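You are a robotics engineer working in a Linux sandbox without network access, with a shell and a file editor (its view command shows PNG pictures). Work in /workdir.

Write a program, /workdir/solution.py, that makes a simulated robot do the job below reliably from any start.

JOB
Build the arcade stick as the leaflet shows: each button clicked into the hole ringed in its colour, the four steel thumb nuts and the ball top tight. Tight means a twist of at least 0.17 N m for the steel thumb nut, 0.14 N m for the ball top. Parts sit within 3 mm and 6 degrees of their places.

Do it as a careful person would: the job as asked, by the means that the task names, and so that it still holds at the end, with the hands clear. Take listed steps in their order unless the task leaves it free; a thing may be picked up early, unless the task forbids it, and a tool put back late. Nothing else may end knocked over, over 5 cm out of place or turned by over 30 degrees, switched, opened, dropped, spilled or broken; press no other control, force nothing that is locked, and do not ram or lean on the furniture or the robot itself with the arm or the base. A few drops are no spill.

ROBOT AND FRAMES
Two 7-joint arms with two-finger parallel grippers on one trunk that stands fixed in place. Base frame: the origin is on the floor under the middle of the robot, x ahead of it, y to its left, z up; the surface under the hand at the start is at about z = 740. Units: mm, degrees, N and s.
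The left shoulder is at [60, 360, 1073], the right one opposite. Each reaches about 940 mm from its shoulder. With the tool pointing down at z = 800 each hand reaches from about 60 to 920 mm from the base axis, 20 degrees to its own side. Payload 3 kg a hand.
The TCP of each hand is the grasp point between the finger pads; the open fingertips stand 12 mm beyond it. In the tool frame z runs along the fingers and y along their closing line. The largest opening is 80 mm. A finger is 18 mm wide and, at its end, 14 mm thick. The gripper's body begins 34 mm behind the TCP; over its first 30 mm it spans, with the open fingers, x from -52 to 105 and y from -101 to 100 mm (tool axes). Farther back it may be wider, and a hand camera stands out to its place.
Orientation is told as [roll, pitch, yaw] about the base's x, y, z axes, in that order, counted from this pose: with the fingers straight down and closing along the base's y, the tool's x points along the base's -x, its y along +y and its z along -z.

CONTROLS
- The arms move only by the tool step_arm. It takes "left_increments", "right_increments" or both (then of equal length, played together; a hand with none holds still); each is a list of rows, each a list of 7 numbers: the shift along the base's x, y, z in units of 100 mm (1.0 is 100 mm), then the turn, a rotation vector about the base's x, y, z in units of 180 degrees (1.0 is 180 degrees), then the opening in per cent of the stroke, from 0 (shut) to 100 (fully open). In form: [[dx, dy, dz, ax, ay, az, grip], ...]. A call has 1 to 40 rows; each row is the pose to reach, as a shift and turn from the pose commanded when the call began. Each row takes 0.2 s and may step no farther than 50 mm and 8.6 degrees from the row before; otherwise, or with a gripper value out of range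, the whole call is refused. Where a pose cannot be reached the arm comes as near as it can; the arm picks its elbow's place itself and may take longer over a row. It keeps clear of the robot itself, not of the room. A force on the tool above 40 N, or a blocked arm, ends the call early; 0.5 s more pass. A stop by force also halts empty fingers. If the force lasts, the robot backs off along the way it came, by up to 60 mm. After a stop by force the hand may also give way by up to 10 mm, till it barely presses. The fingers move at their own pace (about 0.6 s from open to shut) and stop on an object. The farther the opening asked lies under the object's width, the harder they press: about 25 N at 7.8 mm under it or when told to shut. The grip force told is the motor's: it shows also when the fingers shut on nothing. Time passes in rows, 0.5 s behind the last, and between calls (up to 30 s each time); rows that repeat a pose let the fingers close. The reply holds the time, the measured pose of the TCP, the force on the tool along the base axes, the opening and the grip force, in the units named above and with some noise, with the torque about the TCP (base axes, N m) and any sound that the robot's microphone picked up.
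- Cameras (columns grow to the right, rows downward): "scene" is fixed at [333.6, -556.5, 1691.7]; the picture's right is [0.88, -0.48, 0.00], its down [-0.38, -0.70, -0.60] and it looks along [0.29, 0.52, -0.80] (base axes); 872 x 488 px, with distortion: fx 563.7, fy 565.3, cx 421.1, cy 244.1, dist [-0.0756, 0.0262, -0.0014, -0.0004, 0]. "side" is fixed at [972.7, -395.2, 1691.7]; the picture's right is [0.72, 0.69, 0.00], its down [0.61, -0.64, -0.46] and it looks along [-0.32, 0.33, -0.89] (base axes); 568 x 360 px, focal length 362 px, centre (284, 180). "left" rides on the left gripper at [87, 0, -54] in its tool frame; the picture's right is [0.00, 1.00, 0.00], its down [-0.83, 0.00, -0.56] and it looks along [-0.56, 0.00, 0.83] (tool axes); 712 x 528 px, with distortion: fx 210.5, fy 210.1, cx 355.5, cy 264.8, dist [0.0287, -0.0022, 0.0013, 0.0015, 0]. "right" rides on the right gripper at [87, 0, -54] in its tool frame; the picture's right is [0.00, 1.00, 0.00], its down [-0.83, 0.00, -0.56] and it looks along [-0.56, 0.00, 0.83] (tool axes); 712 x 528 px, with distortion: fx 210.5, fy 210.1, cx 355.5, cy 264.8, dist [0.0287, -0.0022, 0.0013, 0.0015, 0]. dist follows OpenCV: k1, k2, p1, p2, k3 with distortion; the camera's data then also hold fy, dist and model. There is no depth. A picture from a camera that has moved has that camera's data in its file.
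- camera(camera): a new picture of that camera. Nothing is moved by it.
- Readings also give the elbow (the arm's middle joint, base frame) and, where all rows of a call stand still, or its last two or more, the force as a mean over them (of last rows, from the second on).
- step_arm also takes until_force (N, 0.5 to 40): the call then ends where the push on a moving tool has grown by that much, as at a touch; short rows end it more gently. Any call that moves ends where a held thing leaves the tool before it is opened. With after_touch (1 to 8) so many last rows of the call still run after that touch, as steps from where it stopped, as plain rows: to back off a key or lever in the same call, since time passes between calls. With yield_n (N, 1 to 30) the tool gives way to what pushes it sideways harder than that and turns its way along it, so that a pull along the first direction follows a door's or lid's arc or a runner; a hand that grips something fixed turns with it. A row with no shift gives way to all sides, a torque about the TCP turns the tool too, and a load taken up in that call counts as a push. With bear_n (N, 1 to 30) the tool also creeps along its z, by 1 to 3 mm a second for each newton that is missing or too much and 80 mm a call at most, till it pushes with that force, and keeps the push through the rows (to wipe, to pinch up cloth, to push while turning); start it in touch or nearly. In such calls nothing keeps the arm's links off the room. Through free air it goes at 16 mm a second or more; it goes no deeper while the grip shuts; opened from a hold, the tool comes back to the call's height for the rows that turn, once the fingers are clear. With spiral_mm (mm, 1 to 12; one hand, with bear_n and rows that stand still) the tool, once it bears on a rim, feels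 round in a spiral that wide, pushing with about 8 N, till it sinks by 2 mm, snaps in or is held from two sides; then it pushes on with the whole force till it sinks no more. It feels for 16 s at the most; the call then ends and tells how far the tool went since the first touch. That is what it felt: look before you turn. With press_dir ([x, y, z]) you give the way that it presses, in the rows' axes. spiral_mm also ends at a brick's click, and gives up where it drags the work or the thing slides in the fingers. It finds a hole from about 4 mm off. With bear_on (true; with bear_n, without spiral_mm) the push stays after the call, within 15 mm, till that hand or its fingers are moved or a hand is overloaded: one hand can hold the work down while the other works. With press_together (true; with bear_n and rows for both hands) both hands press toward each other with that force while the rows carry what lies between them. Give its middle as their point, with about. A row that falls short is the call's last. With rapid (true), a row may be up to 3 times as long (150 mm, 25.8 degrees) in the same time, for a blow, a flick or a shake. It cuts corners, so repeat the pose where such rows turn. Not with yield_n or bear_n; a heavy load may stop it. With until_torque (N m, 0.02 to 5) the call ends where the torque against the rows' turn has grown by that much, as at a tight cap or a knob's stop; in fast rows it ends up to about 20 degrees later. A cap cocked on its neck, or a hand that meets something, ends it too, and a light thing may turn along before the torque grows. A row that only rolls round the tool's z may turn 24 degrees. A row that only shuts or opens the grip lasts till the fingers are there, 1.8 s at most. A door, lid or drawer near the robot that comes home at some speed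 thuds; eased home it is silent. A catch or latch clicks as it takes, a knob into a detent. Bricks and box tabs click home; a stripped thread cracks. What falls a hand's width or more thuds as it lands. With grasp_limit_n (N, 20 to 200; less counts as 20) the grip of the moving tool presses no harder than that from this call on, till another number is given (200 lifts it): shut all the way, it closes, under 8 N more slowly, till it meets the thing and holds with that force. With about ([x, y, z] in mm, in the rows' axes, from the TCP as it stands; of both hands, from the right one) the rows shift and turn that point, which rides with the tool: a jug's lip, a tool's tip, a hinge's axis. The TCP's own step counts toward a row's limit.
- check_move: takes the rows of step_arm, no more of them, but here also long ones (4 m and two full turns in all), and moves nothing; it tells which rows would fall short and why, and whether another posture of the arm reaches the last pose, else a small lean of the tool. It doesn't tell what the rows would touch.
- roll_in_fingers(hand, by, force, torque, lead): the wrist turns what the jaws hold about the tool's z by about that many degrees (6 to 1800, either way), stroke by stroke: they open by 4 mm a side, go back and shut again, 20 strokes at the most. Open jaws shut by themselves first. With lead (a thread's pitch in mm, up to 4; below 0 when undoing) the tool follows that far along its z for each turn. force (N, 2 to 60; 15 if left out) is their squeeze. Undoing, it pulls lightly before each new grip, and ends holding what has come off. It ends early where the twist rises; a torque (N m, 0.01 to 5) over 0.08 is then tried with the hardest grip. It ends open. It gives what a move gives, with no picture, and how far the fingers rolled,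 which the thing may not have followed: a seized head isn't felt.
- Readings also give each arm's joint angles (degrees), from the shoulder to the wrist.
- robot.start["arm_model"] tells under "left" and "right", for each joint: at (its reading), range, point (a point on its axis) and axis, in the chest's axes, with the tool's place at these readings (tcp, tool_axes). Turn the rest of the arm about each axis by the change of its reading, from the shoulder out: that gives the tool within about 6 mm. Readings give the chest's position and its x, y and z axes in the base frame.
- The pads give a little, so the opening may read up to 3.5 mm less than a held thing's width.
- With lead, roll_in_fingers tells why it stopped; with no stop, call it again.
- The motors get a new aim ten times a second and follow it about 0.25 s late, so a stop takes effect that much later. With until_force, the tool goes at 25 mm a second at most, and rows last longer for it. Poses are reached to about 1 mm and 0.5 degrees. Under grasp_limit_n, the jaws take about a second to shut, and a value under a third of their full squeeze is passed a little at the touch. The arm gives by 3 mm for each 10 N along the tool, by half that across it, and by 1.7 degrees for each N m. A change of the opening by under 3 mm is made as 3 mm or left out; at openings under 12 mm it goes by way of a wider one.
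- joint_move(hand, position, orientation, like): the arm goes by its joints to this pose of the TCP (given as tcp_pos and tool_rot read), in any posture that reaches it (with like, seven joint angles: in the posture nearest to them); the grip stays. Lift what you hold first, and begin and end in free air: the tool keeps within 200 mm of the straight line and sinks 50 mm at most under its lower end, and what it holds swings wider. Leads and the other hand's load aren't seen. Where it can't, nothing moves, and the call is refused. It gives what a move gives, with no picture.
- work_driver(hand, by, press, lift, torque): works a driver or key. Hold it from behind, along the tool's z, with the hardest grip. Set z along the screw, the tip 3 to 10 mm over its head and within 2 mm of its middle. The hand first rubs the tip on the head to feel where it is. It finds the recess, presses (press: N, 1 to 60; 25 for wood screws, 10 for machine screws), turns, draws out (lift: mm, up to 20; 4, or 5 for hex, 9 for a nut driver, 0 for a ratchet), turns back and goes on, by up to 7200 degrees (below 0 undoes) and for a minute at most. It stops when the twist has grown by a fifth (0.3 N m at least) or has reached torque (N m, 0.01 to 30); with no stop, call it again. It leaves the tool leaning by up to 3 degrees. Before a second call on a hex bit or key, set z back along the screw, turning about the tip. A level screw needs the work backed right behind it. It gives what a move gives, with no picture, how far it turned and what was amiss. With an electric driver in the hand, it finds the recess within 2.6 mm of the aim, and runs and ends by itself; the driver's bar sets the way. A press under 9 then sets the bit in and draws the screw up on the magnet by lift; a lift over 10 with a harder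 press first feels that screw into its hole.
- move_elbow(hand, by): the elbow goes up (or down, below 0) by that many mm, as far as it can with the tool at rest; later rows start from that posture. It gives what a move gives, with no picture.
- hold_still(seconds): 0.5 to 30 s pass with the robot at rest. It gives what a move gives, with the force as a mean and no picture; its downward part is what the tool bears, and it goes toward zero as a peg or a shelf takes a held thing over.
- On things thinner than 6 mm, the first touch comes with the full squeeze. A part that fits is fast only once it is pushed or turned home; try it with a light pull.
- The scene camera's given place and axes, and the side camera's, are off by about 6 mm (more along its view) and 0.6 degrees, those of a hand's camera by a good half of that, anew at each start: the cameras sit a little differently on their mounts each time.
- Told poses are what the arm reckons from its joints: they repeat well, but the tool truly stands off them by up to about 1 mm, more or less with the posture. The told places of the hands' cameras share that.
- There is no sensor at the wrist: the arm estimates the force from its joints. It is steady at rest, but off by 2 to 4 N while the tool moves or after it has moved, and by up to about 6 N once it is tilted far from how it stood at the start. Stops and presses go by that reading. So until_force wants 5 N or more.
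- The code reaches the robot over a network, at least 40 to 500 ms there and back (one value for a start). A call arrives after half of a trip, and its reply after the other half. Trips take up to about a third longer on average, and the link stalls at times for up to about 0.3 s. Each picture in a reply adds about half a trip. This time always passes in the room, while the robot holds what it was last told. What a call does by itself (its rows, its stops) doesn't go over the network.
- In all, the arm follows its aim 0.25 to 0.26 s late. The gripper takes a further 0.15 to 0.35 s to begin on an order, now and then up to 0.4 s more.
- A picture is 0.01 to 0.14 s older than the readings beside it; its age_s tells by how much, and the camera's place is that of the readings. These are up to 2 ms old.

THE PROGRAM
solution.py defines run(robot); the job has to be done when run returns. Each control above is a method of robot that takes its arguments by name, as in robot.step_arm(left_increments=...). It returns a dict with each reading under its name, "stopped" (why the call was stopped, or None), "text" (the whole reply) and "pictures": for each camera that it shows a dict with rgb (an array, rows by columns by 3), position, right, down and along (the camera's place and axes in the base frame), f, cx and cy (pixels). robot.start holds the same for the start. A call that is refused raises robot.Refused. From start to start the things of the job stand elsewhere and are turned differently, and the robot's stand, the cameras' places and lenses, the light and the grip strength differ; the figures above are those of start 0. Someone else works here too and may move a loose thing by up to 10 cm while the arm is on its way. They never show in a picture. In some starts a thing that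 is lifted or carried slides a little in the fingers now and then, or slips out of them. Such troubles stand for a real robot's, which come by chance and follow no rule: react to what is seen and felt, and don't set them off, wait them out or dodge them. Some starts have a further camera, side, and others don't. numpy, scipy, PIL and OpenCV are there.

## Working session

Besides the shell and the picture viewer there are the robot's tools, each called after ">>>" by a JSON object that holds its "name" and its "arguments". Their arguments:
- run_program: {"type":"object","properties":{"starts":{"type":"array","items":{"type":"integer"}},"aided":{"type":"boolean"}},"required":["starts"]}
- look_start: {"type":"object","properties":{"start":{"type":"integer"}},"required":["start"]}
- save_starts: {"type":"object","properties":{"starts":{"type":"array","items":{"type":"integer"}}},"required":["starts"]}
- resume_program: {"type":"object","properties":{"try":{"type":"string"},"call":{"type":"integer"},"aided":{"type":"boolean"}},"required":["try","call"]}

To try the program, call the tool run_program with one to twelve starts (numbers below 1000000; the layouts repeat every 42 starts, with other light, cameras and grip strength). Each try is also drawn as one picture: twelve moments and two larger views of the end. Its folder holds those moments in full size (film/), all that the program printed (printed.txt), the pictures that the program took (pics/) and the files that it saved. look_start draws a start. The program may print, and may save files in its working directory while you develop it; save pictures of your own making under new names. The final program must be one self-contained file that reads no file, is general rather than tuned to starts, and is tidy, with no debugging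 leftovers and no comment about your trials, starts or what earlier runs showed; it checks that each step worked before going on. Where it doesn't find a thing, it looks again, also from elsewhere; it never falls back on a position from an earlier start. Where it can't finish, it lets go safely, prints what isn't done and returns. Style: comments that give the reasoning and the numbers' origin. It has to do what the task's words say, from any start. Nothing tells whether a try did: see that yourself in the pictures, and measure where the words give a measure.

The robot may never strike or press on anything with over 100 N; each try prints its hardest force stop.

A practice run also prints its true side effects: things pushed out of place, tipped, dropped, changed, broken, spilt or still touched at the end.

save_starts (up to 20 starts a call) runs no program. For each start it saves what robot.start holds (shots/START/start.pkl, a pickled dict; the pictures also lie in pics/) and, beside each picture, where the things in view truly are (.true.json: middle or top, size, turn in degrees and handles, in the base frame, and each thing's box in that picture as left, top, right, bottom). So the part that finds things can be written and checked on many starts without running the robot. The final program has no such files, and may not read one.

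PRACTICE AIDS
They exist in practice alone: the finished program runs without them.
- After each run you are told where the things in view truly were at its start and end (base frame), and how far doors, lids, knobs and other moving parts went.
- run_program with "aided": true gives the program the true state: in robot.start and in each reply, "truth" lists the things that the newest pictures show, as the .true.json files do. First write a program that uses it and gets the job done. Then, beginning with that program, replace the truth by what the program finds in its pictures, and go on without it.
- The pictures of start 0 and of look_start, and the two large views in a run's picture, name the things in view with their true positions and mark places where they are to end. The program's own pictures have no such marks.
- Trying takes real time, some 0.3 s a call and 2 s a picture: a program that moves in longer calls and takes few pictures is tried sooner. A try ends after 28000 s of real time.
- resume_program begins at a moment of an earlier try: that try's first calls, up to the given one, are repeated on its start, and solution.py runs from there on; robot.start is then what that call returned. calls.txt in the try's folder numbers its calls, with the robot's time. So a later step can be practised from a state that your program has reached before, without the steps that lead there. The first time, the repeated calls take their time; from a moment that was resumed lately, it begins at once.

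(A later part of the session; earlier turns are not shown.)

```bash
cd /workdir/dev; cat src/g_bench.py src/h_job.py
```

```text
# ---------------------------------------------------------------- handling things on the bench

TRAVEL_Z = TABLE_Z + 150    # a carried lever clears the studs, and a carried sleeve the lever
PEER_Z = TABLE_Z + 110      # the empty fingertips clear the lever's tip by 11 mm

# Where the hands look from, counted from the case: the small parts lie to its right. Each begins
# over bare table, which gives its camera the tint that all colours are judged against.
LOOKS = {"right": [(-220, -100), (-220, -370), (0, -370), (170, -330), (130, -110), (0, -20)],
         "left": [(-220, 130), (20, 290), (130, 130), (20, 20)]}


class Bench:
    """What stands where, and how to see, fetch and put down things without touching others."""

    def __init__(self, robot):
        self.robot = robot
        self.arms = [Arm(robot, "right"), Arm(robot, "left")]
        self.built = []         # the case, and the parts that are in it
        self.fixtures = []      # leaflet, tray and the panel's rest
        self.loose = []
        self.shunned = []
        self.bare = None        # the map of bare table
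        self.turning_x = math.inf       # up to here a hand may turn freely before the leaflet
        self.at_work = None

    # ------------------------------------------------------------ getting about

    def park(self, arm):
        self.route(arm, upright(330, 560 * arm.side, TABLE_Z + 340) @ DOWN, 80)

    def travel(self, arm, pose, opening=None):
        """One arm works at a time; the other waits far out on its own side."""
        if self.at_work not in (None, arm):
            self.park(self.at_work)
        self.at_work = arm
        self.route(arm, pose, opening)

    def route(self, arm, pose, opening):
        """Up, back from the leaflet and from the end of the reach, across, out and down."""
        ends = [at_height(end, max(end[2, 3], TRAVEL_Z)) for end in (arm.pose, pose)]
        reach = REACH if max(tilt_of(end @ DOWN) for end in ends) < 3 else REACH - 110
        inner = [arm.drawn_in(shift(min(0, self.turning_x - end[0, 3]), 0, 0) @ end, reach) for end in ends]
        arm.move(raised(arm.pose, min(25, ends[0][2, 3] - arm.aim[2])), pace=8)
        arm.move(arm.drawn_in(ends[0], REACH + 4), *inner, arm.drawn_in(ends[1], REACH + 4), pose,
                 opening=opening, pace=40 if arm.held is None else 25, rest=1)

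    def peer(self, arm, tool, z, opening=None):
        """A picture from as nearly over a tool's pose as there is room: the camera rides 87 mm before the TCP."""
        obstacles, way = skyline(self.fixtures), unit(tool[:2, 0])
        for back in (87, 65, 45, 0):
            pose = at_height(shift(*-back * way, 0) @ tool, z)
            if back == 0 or (arm.reaches(pose) and room(pose, 80, obstacles) > 8):
                self.travel(arm, arm.drawn_in(pose, REACH + 4), opening)
                return arm.look()

    # ------------------------------------------------------------ finding things

    def look_from(self, arm, x, y, height, yaw, opening=79):
        self.travel(arm, arm.drawn_in(upright(x, y, TABLE_Z + height, yaw) @ DOWN, REACH - 8), opening)
        return arm.look()

    def find_case(self):
        views = []
        for y in (-80, 120, -280):
            views += [self.look_from(self.arms[0], x, y, 190, 0) for x in (420, 580)]
            found = find_parts(views, [CASE])
            if found:
                return found[0]
        raise Trouble("no case is to be seen")

    def survey(self):
        """The first look round: finds the case, trues up both cameras on it and maps the bench."""
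        for arm in self.arms:
            self.park(arm)
        case, views = self.find_case(), []
        x, y = case.pose[:2, 3]
        for arm in self.arms:
            openings = itertools.cycle((12, 46, 79))    # the pads tell most when seen at several openings
            level = [self.look_from(arm, x + dx, y + dy, 180, 0, next(openings)) for dx, dy in LOOKS[arm.name]]
            turned = [self.look_from(arm, x - 30, y + 40 * arm.side, 140, yaw * arm.side, next(openings))
                      for yaw in (50, -80, -160)]
            arm.mount = calibrate(turned + level, case.pose)
            views += turned + level
        self.built = [examine(CASE, case.pose, views)]
        plan = Plan(views)
        leaflet = find_leaflet(plan, self.built[0])
        if leaflet is None:
            raise Trouble("the leaflet is not to be seen, so the room behind the case is unknown")
        self.fixtures, self.bare = [leaflet], plan.share((TABLE,), [0]) > 0.5
        self.turning_x = carry(leaflet.pose, [-150, 0, 0])[0] - 45
        self.take_stock(views)

    def take_stock(self, views):
        kinds = [kind for kind in KINDS if kind.count > sum(part.kind is kind for part in self.built + self.fixtures)]
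        found = find_parts(views, kinds, self.built + self.fixtures)
        self.fixtures += [part for part in found if part.kind is TRAY]
        self.loose = [part for part in found if part.kind is not TRAY]

    def search(self, sweep):
        """Looks over the whole bench anew, from other places and sides with each sweep."""
        x, y = self.built[0].pose[:2, 3]
        dx, dy, height, yaw = [(0, 0, 170, 0), (-20, -60, 150, 90), (-70, 40, 150, 170)][sweep % 3]
        self.take_stock([self.look_from(arm, x + u + dx, y + v - dy * arm.side, height, -yaw * arm.side)
                         for arm in self.arms for u, v in LOOKS[arm.name]])

    def stock(self, kind):
        for sweep in (1, 2, 0, None):
            parts = [part for part in self.loose if part.kind is kind]
            if parts:
                return parts
            if sweep is not None:
                self.search(sweep)
        raise Trouble(f"no loose {kind.name} is to be seen")

    def others(self, part):
        return [other for other in self.built + self.fixtures + self.loose if other is not part]

    def screens(self, part):
        """The things near a part that may hide some of it."""
        return [other for other in self.others(part) if other.kind not in (TRAY, LEAFLET, PANEL_REST)
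                and gap(other.pose, part.pose) < 70 + (other.kind.size[0] + part.kind.size[0]) / 2]

    def follow(self, part, views, reach):
        """Brings a loose part's pose up to date from close pictures."""
        seen = examine(part.kind, part.pose, views, reach, self.screens(part))
        if seen.score < 0.3:
            self.loose.remove(part)
            raise Trouble(f"the {part.kind.name} is not where it was")
        part.pose = seen.pose

    # ------------------------------------------------------------ picking up and putting down

    def best_grasp(self, parts, targets, mounting):
        grasps = [grasp for part in parts
                  for grasp in Planner(self.arms, self.others(part), self.shunned).grasps(part, targets, mounting)]
        return min(grasps, key=lambda grasp: grasp.cost + 0.3 * (grasp.arm is not self.at_work), default=None)

    def free_spot(self, part):
        """The roomiest piece of bare table before the case, where both arms reach."""
        obstacles, (x, y) = skyline(self.others(part))[::3, :2], self.built[0].pose[:2, 3]
        spots = grid(x + span(-230, -150, 20), span(-200, 200, 20))
        margin = cv2.distanceTransform(self.bare.astype(np.uint8), cv2.DIST_L2, 3) * CELL
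        cells = np.round((spots - [MAP_X[0], MAP_Y[0]]) / CELL).astype(int)
        free = np.minimum(margin[tuple(cells.T)] + 30, [np.linalg.norm(obstacles - spot, axis=1).min() for spot in spots])
        return spots[np.argmax(np.minimum(free, 120) - 0.1 * np.abs(spots[:, 1]))]

    def fetch(self, kind, targets):
        """Takes up a part so that it can be set in at one of the targets. Gives that target.

        A part that no upright grasp gets there from where it lies is first taken to a free spot.
        """
        for _ in range(3):
            parts = self.stock(kind)
            grasp = self.best_grasp(parts, targets, mounting=True)
            if grasp:
                self.pick(grasp)
                return grasp
            spot = self.free_spot(parts[0])
            grasp = self.best_grasp(parts, [upright(*spot, TABLE_Z, yaw) for yaw in ANY_YAW], mounting=False)
            if grasp is None:
                break
            self.pick(grasp)
            self.put_down(grasp.arm, grasp.target, grasp.grip.opening)
        raise Trouble(f"there is no way to grasp the {kind.name}")

    def pick(self, grasp):
        arm, part, grip, hold = grasp.arm, grasp.part, grasp.grip, grasp.hold
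        views = [self.peer(arm, part.pose @ hold, PEER_Z, grip.opening)]
        self.follow(part, views, 8)
        # The second picture, from just over the part, crosses the first and so fixes its height too.
        standoff = shift(0, 0, hold[2, 3] - TIP - part.shape.cloud[:, 2].max() - 10)
        over = part.pose @ hold @ standoff
        arm.move(at_height(over, max(PEER_Z, over[2, 3])), over, pace=20, rest=2)
        views.append(arm.look())
        self.follow(part, views, 2)
        tool = part.pose @ hold
        self.shunned.append(tool)
        arm.settle(tool @ standoff)
        if arm.touch(tool, pace=2) > 1.5:
            raise Trouble(f"the fingers met something on their way down to the {part.kind.name}")
        width = arm.grip(0)
        if abs(width - grip.width) > 2:
            raise Trouble(f"the fingers read {width:.1f} mm on the {part.kind.name}")
        self.shunned.pop()
        self.loose.remove(part)
        view = arm.look()
        pose = inverse(view.tool) @ part.pose
        pose[1, 3] = inverse(hold)[1, 3]        # the fingers have drawn it to their middle
        arm.held = Part(part.kind, pose)
        self.fit_held(arm, view, (1, 0.4, 0.1, 0.1, 0.1, 2 if part.kind.size[1] else 0))

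    def fit_held(self, arm, view, spread, reach=3):
        held = arm.held
        held.pose, held.score = fit(held.shape, held.pose, [view.from_tool()], spread, reach)

    def let_go(self, arm, opening):
        arm.move(raised(arm.pose, 0.5), opening=opening, rest=3)
        part, arm.held = Part(arm.held.kind, arm.told() @ arm.held.pose), None
        return part

    def put_down(self, arm, target, opening):
        tool = target @ inverse(arm.held.pose)
        self.travel(arm, raised(tool, 45))
        arm.move(raised(tool, 12), pace=8)
        arm.touch(raised(tool, -4))
        part = self.let_go(arm, opening)
        part.pose = upright(*part.pose[:2, 3], TABLE_Z, yaw_of(target))
        self.loose.append(part)


# ---------------------------------------------------------------- the job

@dataclasses.dataclass
class Seat:
    """A part's place, in the case's frame."""
    kind: Kind
    place: tuple
    entry: float            # height over the seat at which the part may first touch something
    yaws: tuple = ANY_YAW   # the turns that are as good
    thread: float = 0.0     # how far over the seat a thread takes it; the pitch is 1 mm


PANEL_Z = RIM_Z + PANEL_TOP
LEVER_Z = 6.0
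TIP_Z = LEVER_Z + SHAFT_TOP
HOVER = 20.0        # from this high a held part doesn't hide its place from the camera

# Where to try next when a part lands on an edge: the middle, then two rings round it.
FEELING = [(0.0, 0.0)] + [(radius * math.cos(angle), radius * math.sin(angle)) for radius, count in ((0.8, 6), (1.6, 10))
                          for angle in np.arange(count) * 2 * math.pi / count]


class Job(Bench):
    def __init__(self, robot):
        super().__init__(robot)
        self.rings = {}

    def built_part(self, kind):
        return next((part for part in self.built if part.kind is kind), None)

    def locate(self, view, arm, reach):
        """Fits the case, or the panel once that covers it, and moves all that is built with it."""
        base = self.built_part(PANEL) or self.built[0]
        screens = [part for part in self.built if part.kind not in (CASE, PANEL)]
        if arm.held:
            screens.append(Part(arm.held.kind, view.tool @ arm.held.pose))
        pose = slide(base.shape, base.pose, [view], reach, screens) if reach else base.pose
        pose, found = fit(base.shape, pose, [view], (2, 2, 1, 0.3, 0.3, 1), 4, screens)
        if found < 0.5:
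            raise Trouble(f"the {base.kind.name} is not where it was")
        moved = upright(*pose[:3, 3], yaw_of(pose)) @ inverse(base.pose)
        for part in self.built:
            part.pose = moved @ part.pose

    def seat_pose(self, seat, yaw):
        pose = self.built[0].pose @ upright(*seat.place, yaw)
        if seat.place[:2] == LEVER_HOLE and seat.kind is not LEVER:
            pose[:2, 3] = self.built_part(LEVER).pose[:2, 3]
        return pose

    def locate_shaft(self, view, arm):
        """The lever has some play in the case, so its shaft is sighted by itself."""
        lever = self.built_part(LEVER)
        screens = [part for part in self.built if part.kind not in (CASE, LEVER)]
        screens.append(Part(arm.held.kind, view.tool @ arm.held.pose))
        lever.pose, _ = fit(lever.shape, lever.pose, [view], (1.5, 1.5, 0, 0, 0, 0), 3, screens)

    def mount(self, seat):
        """Fetches a part, sets it in at its seat and checks that it is there."""
        targets = [self.seat_pose(seat, yaw) for yaw in seat.yaws]
        grasp = self.fetch(seat.kind, targets)
        arm, yaw = grasp.arm, yaw_of(inverse(self.built[0].pose) @ grasp.target)
        if seat.kind is PANEL:
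            self.fixtures.append(Part(PANEL_REST, grasp.part.pose))
        if seat.thread:     # begin with the wrist wound back as far as it goes
            tool = grasp.target @ grasp.hold
            yaw += arm.easy_yaw(tool) + YAW_PLAY - 2 - yaw_of(tool @ DOWN)

        def tool_over(height):
            return raised(self.seat_pose(seat, yaw), height) @ inverse(arm.held.pose)

        view = self.peer(arm, tool_over(0), TRAVEL_Z if seat.kind is not PANEL else PEER_Z)
        self.check_held(arm, view)
        self.locate(view, arm, 6)
        over = tool_over(seat.entry + HOVER)
        arm.move(at_height(over, max(arm.aim[2], over[2, 3])), over, pace=15, rest=2)
        view = arm.look()
        self.check_held(arm, view)
        if seat.kind is not PANEL:
            self.locate(view, arm, 0)
        if seat.kind in (SLEEVE, WASHER, BALL):
            self.locate_shaft(view, arm)
        self.lower(arm, seat, tool_over(0))
        if seat.thread:
            self.screw(arm, seat, grasp.grip)
        elif seat.kind.name.endswith("button"):
            self.click(arm, tool_over(0))
        self.let_go(arm, grasp.grip.opening)
        self.built.append(Part(seat.kind, self.seat_pose(seat, yaw)))
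        self.check_seated(arm)

    def check_held(self, arm, view):
        loose = 1.5 if arm.held.kind in (PANEL, BOARD) else 0.1
        self.fit_held(arm, view, (1, 0.4, 0.2, loose / 3, loose, 1 if arm.held.kind.size[1] else 0))
        if arm.held.score < 0.4:
            raise Trouble(f"the {arm.held.kind.name} has shifted in the fingers")

    def lower(self, arm, seat, home):
        """Lets the held part down to its seat, and feels round where it lands on an edge."""
        height, rest = seat.entry + 2, seat.thread + (2 if seat.kind.name.endswith("button") else 0)
        if seat.kind is WASHER:
            rest = 4
        for x, y in FEELING:
            tool = home @ shift(x, y, 0)
            arm.settle(raised(tool, height))
            arm.touch(raised(tool, rest - 3 if seat.kind is not WASHER else rest), pace=1 if height - rest < 15 else 2)
            height = arm.told()[2, 3] - home[2, 3]
            if height < rest + 1.3:
                return
            height += 2
            arm.move(raised(tool, height))
        raise Trouble(f"the {seat.kind.name} does not go in")

    def click(self, arm, home):
        arm.touch(at_height(arm.pose, home[2, 3] - 10), force=18, pace=1.5)
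        if "snap" not in arm.reply["text"]:
            raise Trouble("no click was heard")

    def screw(self, arm, seat, grip):
        start = arm.told() @ arm.held.pose
        back, sunk = inverse(arm.held.pose), 0.0
        travel = start[2, 3] - self.seat_pose(seat, 0)[2, 3]
        for stroke in range(10):
            def aim(angle, depth):
                return arm.aim_for(raised(start @ turn(0, 0, -angle), -min(depth, travel)) @ back)
            if stroke:
                arm.play([(arm.aim, grip.width + 7)] * 3 + [(aim(23 * k, sunk), grip.width + 7) for k in range(12, -1, -1)])
                arm.grip(0)
            arm.play([(aim(23 * k, sunk + 23 * k / 360), 0) for k in range(1, 14)])
            sunk += 299 / 360

    def check_seated(self, arm):
        part = self.built[-1]
        view = self.peer(arm, arm.pose, PEER_Z + 10)
        self.locate(view, arm, 4)

    def read_rings(self):
        """Which colour rings which big hole; the kit has two buttons of each."""
        arm, panel = self.at_work, self.built_part(PANEL)
        view = self.look_from(arm, *carry(panel.pose, [40, 0, 0])[:2] + [60, 0], 130, 0)
        self.locate(view, arm, 4)
        seen = [view.colours_at(carry(panel.pose, circle(x, y, PANEL_TOP, 16.5)[0])) for x, y in BIG_HOLES]
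        colours = 2 * list(BUTTONS)
        _, picks = linear_sum_assignment([[-np.mean(ring == colour) for colour in colours] for ring in seen])
        self.rings = {hole: BUTTONS[colours[pick]] for hole, pick in zip(BIG_HOLES, picks)}

    def recover(self):
        arm = self.at_work
        if arm.held:
            spot = self.free_spot(arm.held)
            self.put_down(arm, upright(*spot, TABLE_Z, yaw_of(arm.pose @ arm.held.pose)), arm.held.kind.size[0] + 10)
        else:
            arm.grip(min(80, max(arm.opening, float(arm.read("grip_width")) + 8)))
        self.search(0)

    def insist(self, seat):
        for _ in range(3):
            try:
                return self.mount(seat)
            except Trouble as trouble:
                print(f"{seat.kind.name}: {trouble}; trying again")
                self.recover()
        raise Trouble(f"the {seat.kind.name} could not be set in")

    def build(self):
        self.survey()
        self.insist(Seat(BOARD, (45, -5, 14), 6, (0,)))
        self.insist(Seat(LEVER, (*LEVER_HOLE, LEVER_Z), 10, (0, 90, 180, 270)))
        self.insist(Seat(PANEL, (0, 0, RIM_Z), STUD_TOP - RIM_Z, (0,)))
        self.read_rings()
        for stud in STUDS:
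            self.insist(Seat(NUT, (*stud, PANEL_Z), STUD_TOP - PANEL_Z, thread=6.1))
        for hole in BIG_HOLES + SMALL_HOLES:
            self.insist(Seat(self.rings.get(hole, SMALL_BUTTON), (*hole, PANEL_Z - 22.6), 22))
        self.insist(Seat(SLEEVE, (*LEVER_HOLE, 43.6), TIP_Z - 43.6))
        self.insist(Seat(WASHER, (*LEVER_HOLE, PANEL_Z), TIP_Z - PANEL_Z))
        self.insist(Seat(BALL, (*LEVER_HOLE, TIP_Z - 8), 8, thread=5.6))


def run(robot):
    job = Job(robot)
    try:
        job.build()
    except Trouble as trouble:
        print(f"Not done: {trouble}")
    job.park(job.at_work)
```

```bash
cd /workdir/dev; echo ------; cat x1.py; echo -----; cat build.py debug.py traces.py; echo ----; cat t_feas.py; echo ---; cat lib.py; cat replay.py; cat ed.py
```

```text
------
def _run(robot):
    J=Job(robot); R,L=J.arms; J.park(R); J.at_work=L
    def chk(arm,poses):
        aims=arm.rows_to(poses,150)[::3]+[arm.aim_for(poses[-1])]; back=inverse(arm.pose)
        r=robot.check_move(**{arm.name+'_increments':[[*map(float,(a[:3]-arm.aim[:3])/100),*map(float,rotvec_of(tool_pose(a)@back)/180),50] for a in aims]})
        print('check',round(arm.stretch(poses[-1])),round(arm.twist(poses[-1])),len(aims),[k for k in r if k not in('text','pictures','stopped')][:5],r['text'][:230])
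    for x,y,yaw,p in ((936,-346,195,40),(945,-346,180,47),(960,-346,180,47),(900,-200,225,30),(900,-200,240,35),(900,-200,60,-35)):
        T=upright(x,y,768,yaw)@turn(0,p,0)@DOWN; chk(R,[at_height(shift(-150,0,0)@T,880),T])
    for yaw,pitch,roll in ((-30,-65,0),(-30,55,0),(60,0,30),(60,0,-30),(60,0,45),(0,-35,25),(0,40,25),(60,0,20)):
        T=upright(470,200,740,yaw)@turn(0,pitch,0)@turn(roll,0,0)@DOWN
        if pitch<-60: T=upright(520,200,740,-30)@turn(0,-60,0)@DOWN
        low=[740-min(carry(T,b.corners)[:,2].min() for b in bs) for bs in (finger_boxes(0),HAND[:1],HAND[1:2],HAND[2:])]
        if pitch>50: T=upright(480,200,740,-200)@turn(0,55,0)@DOWN
        try:
            L.move(at_height(L.pose,900),at_height(T,900),raised(T,max(low)+8),opening=0,rest=2)
            L.touch(raised(T,max(low)-45),force=7,pace=1.5)
            print(yaw,pitch,roll,'model',np.array(low),'felt',round(L.told()[2,3]-740,1),L.read('moment'),'j7',L.read('joint angles')[4:],round(L.twist(T)))
        except Trouble as e: print(yaw,pitch,roll,e)
    L.move(at_height(L.pose,900))
-----
import glob,sys
s=''.join(open(f).read() for f in sorted(glob.glob('/workdir/dev/src/*.py')))
a=sys.argv[1:]
if a[:1]!=['final']:
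    src=(glob.glob(f'/workdir/runs/{a[0]}')[0],int(a[1])) if len(a)>1 and a[0]!='-' else (None,0)
    s+=open('/workdir/dev/debug.py').read().replace("exec(open('/workdir/dev/traces.py').read())",open('/workdir/dev/traces.py').read())+f'\nRESUME={src!r}\n'
    if len(a)>2: s+=open(a[2]).read()
compile(s,'solution.py','exec'); open('/workdir/solution.py','w').write(s); print(len(s.split('\n')),'lines')


# ================= DEBUG (dev only)
import pickle, sys, time, traceback, os
np.set_printoptions(precision=2,suppress=True,linewidth=220)
def pp(T): return f'({T[0,3]:.1f},{T[1,3]:.1f},{T[2,3]:.1f}) y{yaw_of(T if T[2,2]>0 else T@DOWN):.1f} t{tilt_of(T if T[2,2]>0 else T@DOWN):.1f}'
class Done(Exception): pass
class Tape:
    """logs the calls; the first ones may be answered from an earlier run's log"""
    def __init__(s,robot,src=None,upto=0):
        s.r=robot; s.src=src; s.upto=upto; s.Refused=robot.Refused if robot else RuntimeError
        s.old=pickle.load(open(src+'/log.pkl','rb')) if src else None
        s.start=s.fill(0) if src else robot.start
        s.log=[('start',{},s.old[0][2] if src else s.strip(s.start,0))]
    def strip(s,r,n):
        r=dict(r); r['pictures']={k:{**{a:b for a,b in p.items() if a!='rgb'},'file':f'{os.getcwd()}/pics/{n:03d}_{k}.png'} for k,p in r.get('pictures',{}).items()}; return r
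    def fill(s,n):
        r=dict(s.old[n][2]); r['pictures']={k:{**p,'rgb':s.load(n,p) if n else None} for k,p in r['pictures'].items()}; return r
    def load(s,n,p):
        import glob
        d=os.path.dirname(p['file']); mine=[i for i,(a,_,r) in enumerate(s.old) if a=='camera' and os.path.dirname(next(iter(r['pictures'].values()))['file'])==d]
        fs=sorted(glob.glob(d+'/*.png'),key=lambda f:int(os.path.basename(f).split('_')[0]))
        return cv2.imread(fs[len(fs)-len(mine)+mine.index(n)])[...,::-1]
    def __getattr__(s,name):
        def g(**k):
            n=len(s.log)
            if s.src and n<=s.upto:
                if n>=len(s.old): raise Done('end of tape')
                if s.old[n][0]!=name: raise Done(f'tape differs at {n}: {s.old[n][0]} vs {name}')
                s.log.append(s.old[n]); return s.fill(n)
            if s.r is None: raise Done('end')
            r=getattr(s.r,name)(**k); s.log.append((name,k,s.strip(r,n)))
            if r.get('stopped') and 'until_force' not in k and 'until_torque' not in k: say('STOP',name,r['stopped'])
            return r
        return g
TAPE=None; TRACE=[]
def say(*a):
    t=next(r['time_s'] for _,_,r in TAPE.log[::-1] if 'time_s' in r)
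    TRACE.append(f'{len(TAPE.log)-1} {t:.0f}s '+' '.join(str(x) for x in a))
    if ECHO: print(TRACE[-1])
ECHO=False
def trace(owner,name,show):
    if not hasattr(owner,name): return
    f=getattr(owner,name)
    def g(*a,**k):
        try: r=f(*a,**k)
        except Trouble as e: say(name,'TROUBLE',e); raise
        try:
            t=show(r,*a,**k)
            if t: say(name,t)
        except Exception as e: say(name,'trace error',repr(e))
        return r
    setattr(owner,name,g)
exec(open('/workdir/dev/traces.py').read())
_run=run
def run(robot,src=None,upto=0):
    global TAPE
    TAPE=Tape(robot,src or RESUME[0],upto or RESUME[1]); t0=time.time()
    try: _run(TAPE)
    except Done as e: say('DONE',e)
    except Exception: print(traceback.format_exc()[-200:]); say(traceback.format_exc())
    finally:
        if robot:
            pickle.dump(TAPE.log,open('log.pkl','wb')); open('trace.txt','w').write('\n'.join(TRACE)+'\n')
            print('calls',len(TAPE.log),'real',round(time.time()-t0),'cpu',round(time.process_time()))
trace(Bench,'survey',lambda r,s:'case '+pp(s.built[0].pose)+' mounts '+' '.join(str(a.mount[:3,3])+str(rotvec_of(a.mount@inverse(a.told_mount))) for a in s.arms))
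trace(Bench,'take_stock',lambda r,s,*a:'; '.join(f'{p.kind.name[:6]} {p.pose[0,3]:.0f},{p.pose[1,3]:.0f} {p.score:.2f}' for p in s.loose)+' MISSING '+str([k.name for k in KINDS if k.count>sum(p.kind is k for p in s.loose+s.built+s.fixtures)]))
trace(Bench,'best_grasp',lambda g,s,parts,targets,mounting:f'{parts[0].kind.name} mounting={mounting} '+(f'{g.arm.name} cost {g.cost:.1f} at {pp(g.part.pose@g.hold)} to {pp(g.target@g.hold)}' if g else 'none'))
trace(Bench,'follow',lambda r,s,p,v,reach:pp(p.pose)+f' {LAST[0].score:.2f}')
LAST=[None]
_ex=examine
def examine(*a,**k):
    LAST[0]=_ex(*a,**k); return LAST[0]
trace(Bench,'fit_held',lambda r,s,a,*x,**k:f'{a.held.pose[:3,3]} {rotvec_of(a.held.pose@DOWN)} {a.held.score:.2f} w{a.read("grip_width")} f{a.read("finger_force")}')
trace(Job,'locate',lambda r,s,*a,**k:pp(s.built[0].pose))
trace(Job,'locate_shaft',lambda r,s,*a,**k:str(carry(inverse(s.built[0].pose),s.built_part(LEVER).pose[:3,3])))
trace(Arm,'touch',lambda r,a,*x,**k:f'left {r:.1f} {pp(a.told())} F{a.read("contact_force")} {"stop" if a.reply["stopped"] else ""} '+' '.join(l for l in a.reply['text'].split('\n') if 'heard' in l))
for _n in ('mount','lower','click','screw','put_down','pick'): trace(Job if hasattr(Job,_n) and _n in Job.__dict__ else Bench,_n,lambda r,*a,**k:'ok')
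trace(Job,'read_rings',lambda r,s:str([k.name[:3] for k in s.rings.values()]))
----
from lib import *
LAY=pickle.load(open('/tmp/layouts.pkl','rb'))
class R: pass
NAMES={'lever unit':LEVER,'encoder board':BOARD,'shaft sleeve':SLEEVE,'dust washer':WASHER,'control panel':PANEL,'steel thumb nut':NUT,**{f'{n} arcade button':BUTTONS[c] for n,c in (('red',RED),('yellow',YELLOW),('blue',BLUE),('white',PALE))}}
def layout(s):
    r=R(); r.start=pickle.load(open(f'/workdir/shots/{s}/start.pkl','rb')); J=Job(r); L=LAY[s]
    cx,cy=L['case'][:2,3]; cx=595+50*round((cx-595)/50); cy=50*round(cy/50)
    ly=L['leaf'][1,3] if L['leaf'] is not None else cy-30
    if not -45<ly-cy<0: ly=cy-30
    J.built=[Part(CASE,upright(cx,cy,740,-90))]; J.fixtures=[Part(LEAFLET,shift(cx+226,ly,740)@turn(0,-65,0)@shift(150,0,0))]
    for t in truth(s):
        k=NAMES[t['name']]; p=Part(k,upright(*t['centre'][:2],t['foot_top_z'][0],t['yaw'] if k.size[1] else 0)); p.tilt=t['tilt']
        if k is BOARD: p.pose[2,3]=t['centre'][2]-6
        J.loose.append(p)
    for n,pose in L['small']:
        k=next(k for k in KINDS if k.name==n); p=Part(k,upright(*pose[:2,3],740,yaw_of(pose)))
        if k is TRAY: J.fixtures.append(p)
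        elif not any(gap(p.pose,q.pose)<15 for q in J.loose): J.loose.append(p)
    J.bare=np.ones((len(MAP_X),len(MAP_Y)),bool)
    return J
ORDER=[BOARD,LEVER,PANEL,NUT,*BUTTONS.values(),SMALL_BUTTON,SLEEVE,WASHER,BALL]
if __name__=='__main__':
  for s in map(int,sys.argv[1:]) if sys.argv[1:] else range(42):
    J=layout(s); out=[]; t0=time.time(); c=J.built[0].pose
    for k in ORDER:
        for p in sorted([p for p in J.loose if p.kind is k],key=lambda p:p.pose[0,3]):
            P=Planner(J.arms,J.others(p),[]); g=GRIPS[k][0]
            if min(P.cost(a,p.pose@g.hold(y,0),g.opening) for a in J.arms for y in g.yaws)==math.inf:
                g=J.best_grasp([p],[upright(*J.free_spot(p),740,y) for y in ANY_YAW],False)
                out.append(f'{k.name[:6]}({p.pose[0,3]:.0f},{p.pose[1,3]:.0f}) '+(f'{g.cost:.0f}/{tilt_of(g.hold@DOWN):.0f}' if g else 'NONE'))
            J.loose.remove(p)
            if k is LEVER: J.built.append(Part(LEVER,c@shift(*LEVER_HOLE,6)))
            if k is PANEL: J.built+=[Part(PANEL,c@shift(0,0,46))]+[Part(NUT,c@shift(*u,50)) for u in STUDS]; J.fixtures.append(Part(PANEL_REST,p.pose))
    print(s,c[:2,3],*out,f'{time.time()-t0:.0f}s',flush=True)
---
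"""dev helper: executes the source modules in one namespace"""
import glob,pickle,sys,time,json
for _f in sorted(glob.glob('/workdir/dev/src/*.py')): exec(compile(open(_f).read(),_f,'exec'))
if 'finger_shape' not in globals(): exec(open('/tmp/fs.py').read())
np.set_printoptions(precision=2,suppress=True,linewidth=200)
def told_tool(r,h):
    T=shift(*r[h+'_tcp_pos']); T[:3,:3]=Rotation.from_euler('xyz',r[h+'_tool_rot'],degrees=True).as_matrix()@np.diag([-1.,1,-1]); return T
def loadviews(d,by='tool'):
    log=pickle.load(open(d+'/log.pkl','rb')); V=[]; st=log[0][2]; tint={}
    M={h:inverse(told_tool(st,h))@camera_pose(st['pictures'][h]) for h in ('left','right')}
    for i,(n,k,r) in enumerate(log):
        if 'left_tcp_pos' in r: last=r
        if n=='camera':
            h=k['camera']; pic=r['pictures'][h]
            v=View(pic,told_tool(last,h) if by=='tool' else camera_pose(pic)@inverse(M[h]),M[h],last[h+'_grip_width'],tint.get(h)); tint[h]=v.table_tint; v.hand=h; v.pic=pic; v.call=i; V.append(v)
    return V,M
def save(im,f='m'): cv2.imwrite(f'/workdir/pics/{f}.png',np.ascontiguousarray(im[...,::-1]))
def draw(v,P,k=3,pad=15,col=(0,255,255),g=0.7,box=None,r=0.8):
    uv=v.project(P)
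    x0,y0,x1,y1=box or (max(0,int(uv[:,0].min())-pad),max(0,int(uv[:,1].min())-pad),min(712,int(uv[:,0].max())+pad),min(528,int(uv[:,1].max())+pad))
    im=cv2.resize((255*(v.rgb[y0:y1,x0:x1]/255.)**g).astype(np.uint8),None,fx=k,fy=k,interpolation=cv2.INTER_CUBIC)
    for u in uv-(x0,y0): cv2.circle(im,tuple(int(a) for a in np.clip((u*k+(k-1)/2)*16,-1e5,1e5)),int(16*r),col,-1,cv2.LINE_AA,4)
    return np.ascontiguousarray(im[::-1,::-1])
def tile(ims,W=1400):
    rows=[[]];x=0
    for im in ims:
        im=im[:,:W]
        if x+im.shape[1]>W: rows.append([]);x=0
        rows[-1].append(im);x+=im.shape[1]+2
    out=[]
    for r in rows:
        H=max(i.shape[0] for i in r); o=np.zeros((H+2,W,3),np.uint8);x=0
        for i in r: o[:i.shape[0],x:x+i.shape[1]]=i; x+=i.shape[1]+2
        out.append(o)
    return np.vstack(out)
def label(im,t):
    im=np.ascontiguousarray(im); cv2.putText(im,str(t),(2,12),0,0.42,(0,0,0),3); cv2.putText(im,str(t),(2,12),0,0.42,(255,255,0),1); return im
def truth(s):
    out={}
    for f in sorted(glob.glob(f'/workdir/shots/{s%42}/pics/*.true.json')):
        for t in json.load(open(f))['things']: out[(t['name'],tuple(t['centre']))]=t
    return list(out.values())
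def pp(T): return f'({T[0,3]:.1f},{T[1,3]:.1f},{T[2,3]:.1f}) yaw {yaw_of(T):.1f} tilt {tilt_of(T):.1f}'
PAL=np.array([(200,190,150),(255,0,0),(255,255,0),(0,60,255),(0,0,0),(255,255,255),(160,90,20),(120,0,120)],np.uint8)
"""from replay import *; J=replay('027_start0',upto) -> Job object at that call (offline)"""
import sys,glob
sys.path.insert(0,'/workdir/dev')
from lib import *
import lib
_g=lib.__dict__
exec(compile(open('/workdir/dev/debug.py').read(),'debug','exec'),_g)
_g['RESUME']=(None,0)
JOBS=[]; VIEWS={}
_init=Job.__init__
def _i(s,*a): _init(s,*a); JOBS.append(s)
Job.__init__=_i
_look=Arm.look
def _l(s):
    v=_look(s); VIEWS[len(_g['TAPE'].log)-1]=v; return v
Arm.look=_l
def replay(run,upto=10**6,echo=False):
    _g['ECHO']=echo; _g['TRACE'].clear(); VIEWS.clear()
    _g['run'](None,glob.glob('/workdir/runs/'+run)[0],upto); return JOBS[-1]
def trace_lines(): return _g['TRACE']
def ed(f,*pairs):
    import glob
    p=glob.glob(f'/workdir/dev/src/{f}*.py')[0] if '.' not in f else '/workdir/dev/'+f; s=open(p).read()
    for a,b in zip(pairs[::2],pairs[1::2]):
        assert s.count(a)==1,(s.count(a),a[:70]); s=s.replace(a,b)
    open(p,'w').write(s)
```

```bash
cd /workdir/runs; ls -la 029_start0 028_start0; cat 029_start0/printed.txt; cat 029_start0/trace.txt | tail -20; cat 028_start5/trace.txt | cut -c1-200 | head -120
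```

```text
028_start0:
total 1776
drwxr-xr-x  4 agent agent    4096 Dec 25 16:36 .
drwxr-xr-x 40 agent agent    4096 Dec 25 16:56 ..
-rw-r--r--  1 agent agent    3932 Jan  1  1970 calls.txt
drwxr-xr-x  2 agent agent    4096 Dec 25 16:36 film
-rw-r--r--  1 agent agent 1348174 Jan  1  1970 film.png
-rw-r--r--  1 agent agent  365083 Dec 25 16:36 log.pkl
drwxr-xr-x  2 agent agent    4096 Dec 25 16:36 pics
-rw-r--r--  1 agent agent     234 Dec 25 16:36 printed.txt
-rw-r--r--  1 agent agent   69567 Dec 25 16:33 solution.py
-rw-r--r--  1 agent agent    2862 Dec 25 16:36 trace.txt

029_start0:
total 1280
drwxr-xr-x  4 agent agent    4096 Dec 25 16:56 .
drwxr-xr-x 40 agent agent    4096 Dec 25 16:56 ..
-rw-r--r--  1 agent agent     177 Jan  1  1970 calls.txt
drwxr-xr-x  2 agent agent    4096 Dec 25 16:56 film
-rw-r--r--  1 agent agent 1164052 Jan  1  1970 film.png
-rw-r--r--  1 agent agent   40207 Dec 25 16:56 log.pkl
drwxr-xr-x  2 agent agent    4096 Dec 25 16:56 pics
-rw-r--r--  1 agent agent     587 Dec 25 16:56 printed.txt
-rw-r--r--  1 agent agent   70771 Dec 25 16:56 solution.py
-rw-r--r--  1 agent agent    1403 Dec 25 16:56 trace.txt
0 0 0 model [  12.  -35.  -35. -100.] felt 12.3 [ 0.06  0.08 -0.21] j7 [ 8.3 37.8] 75
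0 -25 0 model [ 14.68 -19.04  13.08 -56.82] felt 15.1 [ 0.08  0.07 -0.19] j7 [ 53.5 113.6] 75
0 -35 0 model [ 14.99 -11.46  32.13 -36.03] felt 15.5 [ 0.16 -0.31 -0.07] j7 [ 72.2 112. ] 75
0 -50 0 model [14.61  0.48 58.7  -3.  ] felt 40.6 [ 0.22 -0.3   0.05] j7 [ 82.5 118.4] 75
           ~~~~~~~~~~~~^^
Refused: row 4 steps farther than a row can; nothing moved

calls 11 real 9 cpu 0
  File "solution.py", line 1449, in run
    try: _run(TAPE)
         ~~~~^^^^^^
  File "solution.py", line 1464, in _run
    L.move(at_height(L.pose,880),at_height(T,880),raised(T,max(low)+8),opening=0,rest=2)
    ~~~~~~^^^^^^^^^^^^^^^^^^^^^^^^^^^^^^^^^^^^^^^^^^^^^^^^^^^^^^^^^^^^^^^^^^^^^^^^^^^^^^
  File "solution.py", line 843, in move
    why = self.play([(aim, self.opening if opening is None else opening) for aim in aims + aims[-1:] * rest])
  File "solution.py", line 821, in play
    self.reply = self.robot.step_arm(**{self.name + "_increments": np.array(steps).tolist()}, **guards)
                 ~~~~~~~~~~~~~~~~~~~^^^^^^^^^^^^^^^^^^^^^^^^^^^^^^^^^^^^^^^^^^^^^^^^^^^^^^^^^^^^^^^^^^^
  File "solution.py", line 1408, in g
    r=getattr(s.r,name)(**k); s.log.append((name,k,s.strip(r,n)))
           ~~~~~~~~~~~~^^
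Refused: row 4 steps farther than a row can; nothing moved

60 91s take_stock panel 682,315 0.86; ball t 802,-220 0.99; thumb  634,-365 0.93; board 797,19 0.87; red bu 820,-433 0.81; red bu 937,-345 0.81; sleeve 828,-156 0.81; black  568,-417 0.73; white  507,
60 91s survey case (644.4,0.4,739.5) y-89.9 t0.1 mounts [ 87.37   0.45 -55.79][ 0.15  0.05 -0.35] [ 80.46  -0.25 -49.29][ 0.09 -0.14 -0.23]
60 91s best_grasp board mounting=True none
60 91s best_grasp board mounting=False left cost 4.8 at (805.9,2.9,771.8) y178.8 t17.7 to (430.4,69.0,757.4) y-90.0 t20.0
63 110s follow (795.5,18.5,754.7) y-91.8 t2.2 1.00
65 114s follow (795.6,18.6,754.1) y-91.7 t0.9 0.87
68 119s touch left 0.3 (804.2,3.3,772.1) y178.5 t20.6 F[ 0.4 -1.1  0.8]  
70 121s fit_held [-14.47 -16.05  13.19] [ 15.51 -15.73 -89.05] 0.93 w11.3 f24.5
70 121s pick ok
74 135s touch left 3.3 (430.3,69.8,757.1) y-90.2 t19.9 F[-0.1 -2.6  0.8] stop 
75 137s put_down ok
75 137s best_grasp board mounting=True left cost 1.2 at (414.2,60.8,752.6) y0.0 t0.0 to (639.5,-44.6,766.1) y-89.9 t0.1
78 143s follow (415.1,61.6,739.7) y-0.1 t0.0 0.98
80 146s follow (415.1,61.6,739.0) y-0.0 t1.1 0.89
83 152s touch left 1.1 (414.6,61.5,752.7) y-0.1 t1.0 F[-0.4 -1.4  3.8]  
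85 154s fit_held [-0.27  0.1  13.25] [-0.22 -0.28 -0.03] 0.68 w35.1 f23.9
85 154s pick ok
88 160s fit_held [-0.28  0.06 13.2 ] [-0.24 -0.15  0.06] 0.78 w35.1 f24.2
88 160s locate (644.4,-0.1,739.5) y-89.9 t0.0
90 164s fit_held [-0.21  0.05 13.17] [-0.26 -0.16 -0.26] 0.73 w35.1 f24.2
90 164s locate (644.5,-0.1,739.6) y-89.9 t0.0
93 170s touch left 2.1 (639.8,-45.0,765.9) y-90.0 t0.1 F[-0.5  0.3  4.6]  
93 170s lower ok
97 176s locate (644.6,-0.2,739.6) y-90.0 t0.0
97 176s mount ok
97 176s best_grasp lever mounting=True left cost 0.8 at (748.6,184.8,800.8) y-66.0 t0.0 to (640.6,75.8,807.6) y-60.0 t0.0
100 181s follow (746.9,184.1,738.8) y83.5 t0.1 0.71
102 184s follow (747.8,184.0,738.6) y83.9 t0.1 0.75
105 192s touch left 0.3 (748.0,184.1,800.9) y-65.8 t0.2 F[ 0.  -2.3  1.1]  
107 194s fit_held [-0.72  0.07 62.2 ] [   0.09    0.06 -150.44] 0.54 w8.8 f24.2
107 194s pick ok
110 199s fit_held [-0.77  0.18 62.13] [   0.1     0.06 -150.21] 0.52 w8.8 f24.2
110 199s locate (644.7,0.0,739.4) y-90.0 t0.0
112 203s fit_held [-1.13  0.03 62.02] [   0.1     0.05 -150.16] 0.53 w8.8 f23.8
112 203s locate (644.7,0.1,738.9) y-89.9 t0.0
115 210s touch left 3.3 (640.1,76.8,807.2) y-59.9 t0.2 F[-0.3 -4.   3.8]  
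115 210s lower ok
119 216s locate (644.9,0.0,739.2) y-89.9 t0.0
119 216s mount ok
119 216s best_grasp panel mounting=True left cost 1.9 at (683.5,310.3,774.1) y56.3 t0.1 to (639.9,-1.0,793.7) y-34.3 t0.0
122 222s follow (682.7,315.4,765.6) y0.7 t0.1 0.85
124 226s follow (682.6,315.5,765.7) y0.6 t0.1 0.83
127 231s touch left 0.3 (683.5,310.2,774.5) y56.6 t0.1 F[ 0.5 -0.8  2.7]  
129 233s fit_held [-4.21  3.53  8.5 ] [ 0.04  0.17 57.72] 1.00 w20.4 f24.0
129 233s pick ok
132 240s fit_held [-4.16  3.48  8.52] [ 0.03  0.16 57.74] 0.98 w20.4 f24.2
132 240s locate (644.8,0.1,739.3) y-89.8 t0.0
134 243s fit_held [-4.22  3.5   8.54] [ 0.01  0.14 57.75] 0.97 w20.4 f24.0
137 251s touch left 3.5 (639.7,-1.3,794.3) y-32.1 t0.3 F[ 0.7 -2.3  1.1] stop 
137 251s lower ok
141 257s locate (645.1,-0.7,739.8) y-89.8 t0.0
141 257s mount ok
144 261s locate (645.3,-0.5,739.5) y-89.9 t0.0
144 261s read_rings ['red', 'blu', 'yel', 'whi', 'blu', 'red', 'whi', 'yel']
144 261s best_grasp thumb nut mounting=True right cost 1.2 at (438.6,-284.8,753.8) y60.0 t0.0 to (578.1,111.4,802.7) y105.1 t0.0
149 272s follow (438.6,-283.3,740.4) y0.0 t0.0 0.85
151 276s follow (438.6,-283.3,740.2) y0.0 t0.0 0.74
153 280s touch left 0.7 (438.8,-283.8,754.1) y59.9 t0.2 F[-0.5 -1.8 -0.6]  
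155 282s fit_held [-0.76  0.08 13.95] [ 0.09  0.27 59.93] 0.71 w21.2 f23.6
155 282s pick ok
158 291s fit_held [-0.77  0.06 13.98] [ 0.09  0.27 59.93] 0.81 w21.2 f24.4
158 291s locate (644.5,-0.2,740.0) y-89.9 t0.0
160 295s fit_held [-0.79  0.05 14.01] [ 0.09  0.27 59.93] 0.71 w21.2 f23.6
160 295s locate (644.6,-0.5,739.8) y-89.9 t0.0
163 300s touch left 2.8 (577.5,111.5,809.7) y-122.7 t0.5 F[ 0.8 -1.5  0.4] stop 
163 300s lower ok
191 391s screw ok
195 396s locate (644.5,-1.1,740.3) y-89.8 t0.0
195 396s mount ok
195 396s best_grasp thumb nut mounting=True none
195 396s best_grasp thumb nut mounting=False right cost 0.8 at (634.4,-364.7,753.2) y75.0 t0.0 to (414.5,60.0,753.2) y90.0 t0.0
198 406s follow (633.7,-363.1,739.8) y0.0 t0.0 0.90
200 410s follow (633.6,-363.0,740.3) y-0.0 t0.0 0.74
203 415s touch left 1.0 (633.8,-362.7,754.5) y74.7 t0.0 F[-0.2  0.   1.9]  
205 417s fit_held [ 0.17 -0.13 13.27] [-0.12  0.15 74.72] 0.72 w21.2 f23.8
205 417s pick ok
209 431s touch left 6.1 (414.6,60.1,755.4) y89.6 t0.2 F[-0.5 -1.  -0.3] stop 
210 433s put_down ok
210 433s best_grasp thumb nut mounting=True left cost 1.2 at (414.8,59.8,753.2) y-90.0 t0.0 to (711.0,111.2,803.5) y-104.8 t0.0
215 445s follow (414.0,59.0,739.8) y15.0 t0.0 0.79
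217 448s follow (414.1,58.9,740.0) y15.0 t0.0 0.68
220 454s touch left -0.7 (414.0,58.4,752.5) y-90.0 t0.1 F[ 0.2 -3.3  1.4]  
222 456s fit_held [-0.21  0.02 12.25] [  -0.     -0.03 -104.99] 0.54 w21.2 f23.8
222 456s pick ok
225 464s fit_held [-0.28  0.02 12.25] [  -0.     -0.03 -104.99] 0.61 w21.2 f24.5
225 464s locate (645.0,0.2,739.5) y-89.8 t0.0
227 468s fit_held [-0.3  -0.   12.28] [  -0.01   -0.03 -104.99] 0.54 w21.2 f24.6
227 468s locate (644.8,0.3,739.6) y-89.8 t0.0
230 473s touch left 3.3 (711.1,112.3,808.2) y83.9 t0.2 F[ 0.6 -1.3  1.7] stop 
230 473s lower ok
258 564s screw ok
262 569s locate (644.6,1.0,739.9) y-90.0 t0.0
262 569s mount ok
262 569s best_grasp thumb nut mounting=True right cost 1.4 at (633.0,-300.2,753.7) y90.0 t0.0 to (577.5,-111.0,803.1) y75.0 t0.0
267 582s follow (632.4,-298.5,740.3) y-0.0 t0.0 0.88
269 586s follow (632.0,-298.3,740.4) y0.0 t0.0 0.54
272 592s touch left 0.2 (632.3,-298.1,753.8) y90.3 t0.3 F[ 0.6  0.  -0.2]  
274 594s fit_held [ 0.36 -0.04 13.79] [ 0.21  0.11 90.33] 0.78 w21.4 f23.5
274 594s pick ok
277 601s fit_held [ 0.43 -0.02 13.83] [ 0.21  0.11 90.33] 0.65 w21.2 f23.7
277 601s locate (644.2,0.6,740.2) y-89.9 t0.0
279 604s fit_held [ 0.37  0.   13.86] [ 0.22  0.11 90.33] 0.70 w21.2 f24.2
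279 604s locate (644.1,0.6,740.5) y-89.9 t0.0
282 609s touch left 2.3 (577.0,-111.1,809.8) y-138.6 t0.1 F[ 0.1 -2.4 -0.6] stop 
282 609s lower ok
310 702s screw ok
314 708s locate (643.2,-0.7,740.2) y-90.5 t0.0
314 708s mount ok
314 708s best_grasp thumb nut mounting=True none
314 708s best_grasp thumb nut mounting=False right cost 4.4 at (633.1,-190.2,755.5) y105.0 t15.0 to (413.2,60.0,755.1) y90.0 t15.0
317 717s follow (632.4,-188.6,740.3) y0.0 t0.0 0.71
319 720s follow (632.4,-188.6,740.6) y-0.0 t0.0 0.37
322 726s touch left 0.1 (632.9,-188.8,755.8) y104.9 t15.3 F[-0.6 -2.  -2.1]  
324 727s fit_held [ 4.08 -0.   14.79] [ 14.11  10.65 104.23] 0.67 w21.2 f23.9
324 727s pick ok
328 741s touch left 4.5 (413.6,59.7,755.9) y89.8 t15.3 F[-0.3 -2.1 -0.5] stop 
329 742s put_down ok
329 742s best_grasp thumb nut mounting=True right cost 1.2 at (413.6,59.8,753.2) y90.0 t0.0 to (709.2,-113.3,803.4) y74.5 t0.0
332 746s follow (413.8,60.0,740.0) y-15.0 t0.0 0.87
334 750s follow (413.8,60.0,740.1) y-15.0 t0.0 0.50
```

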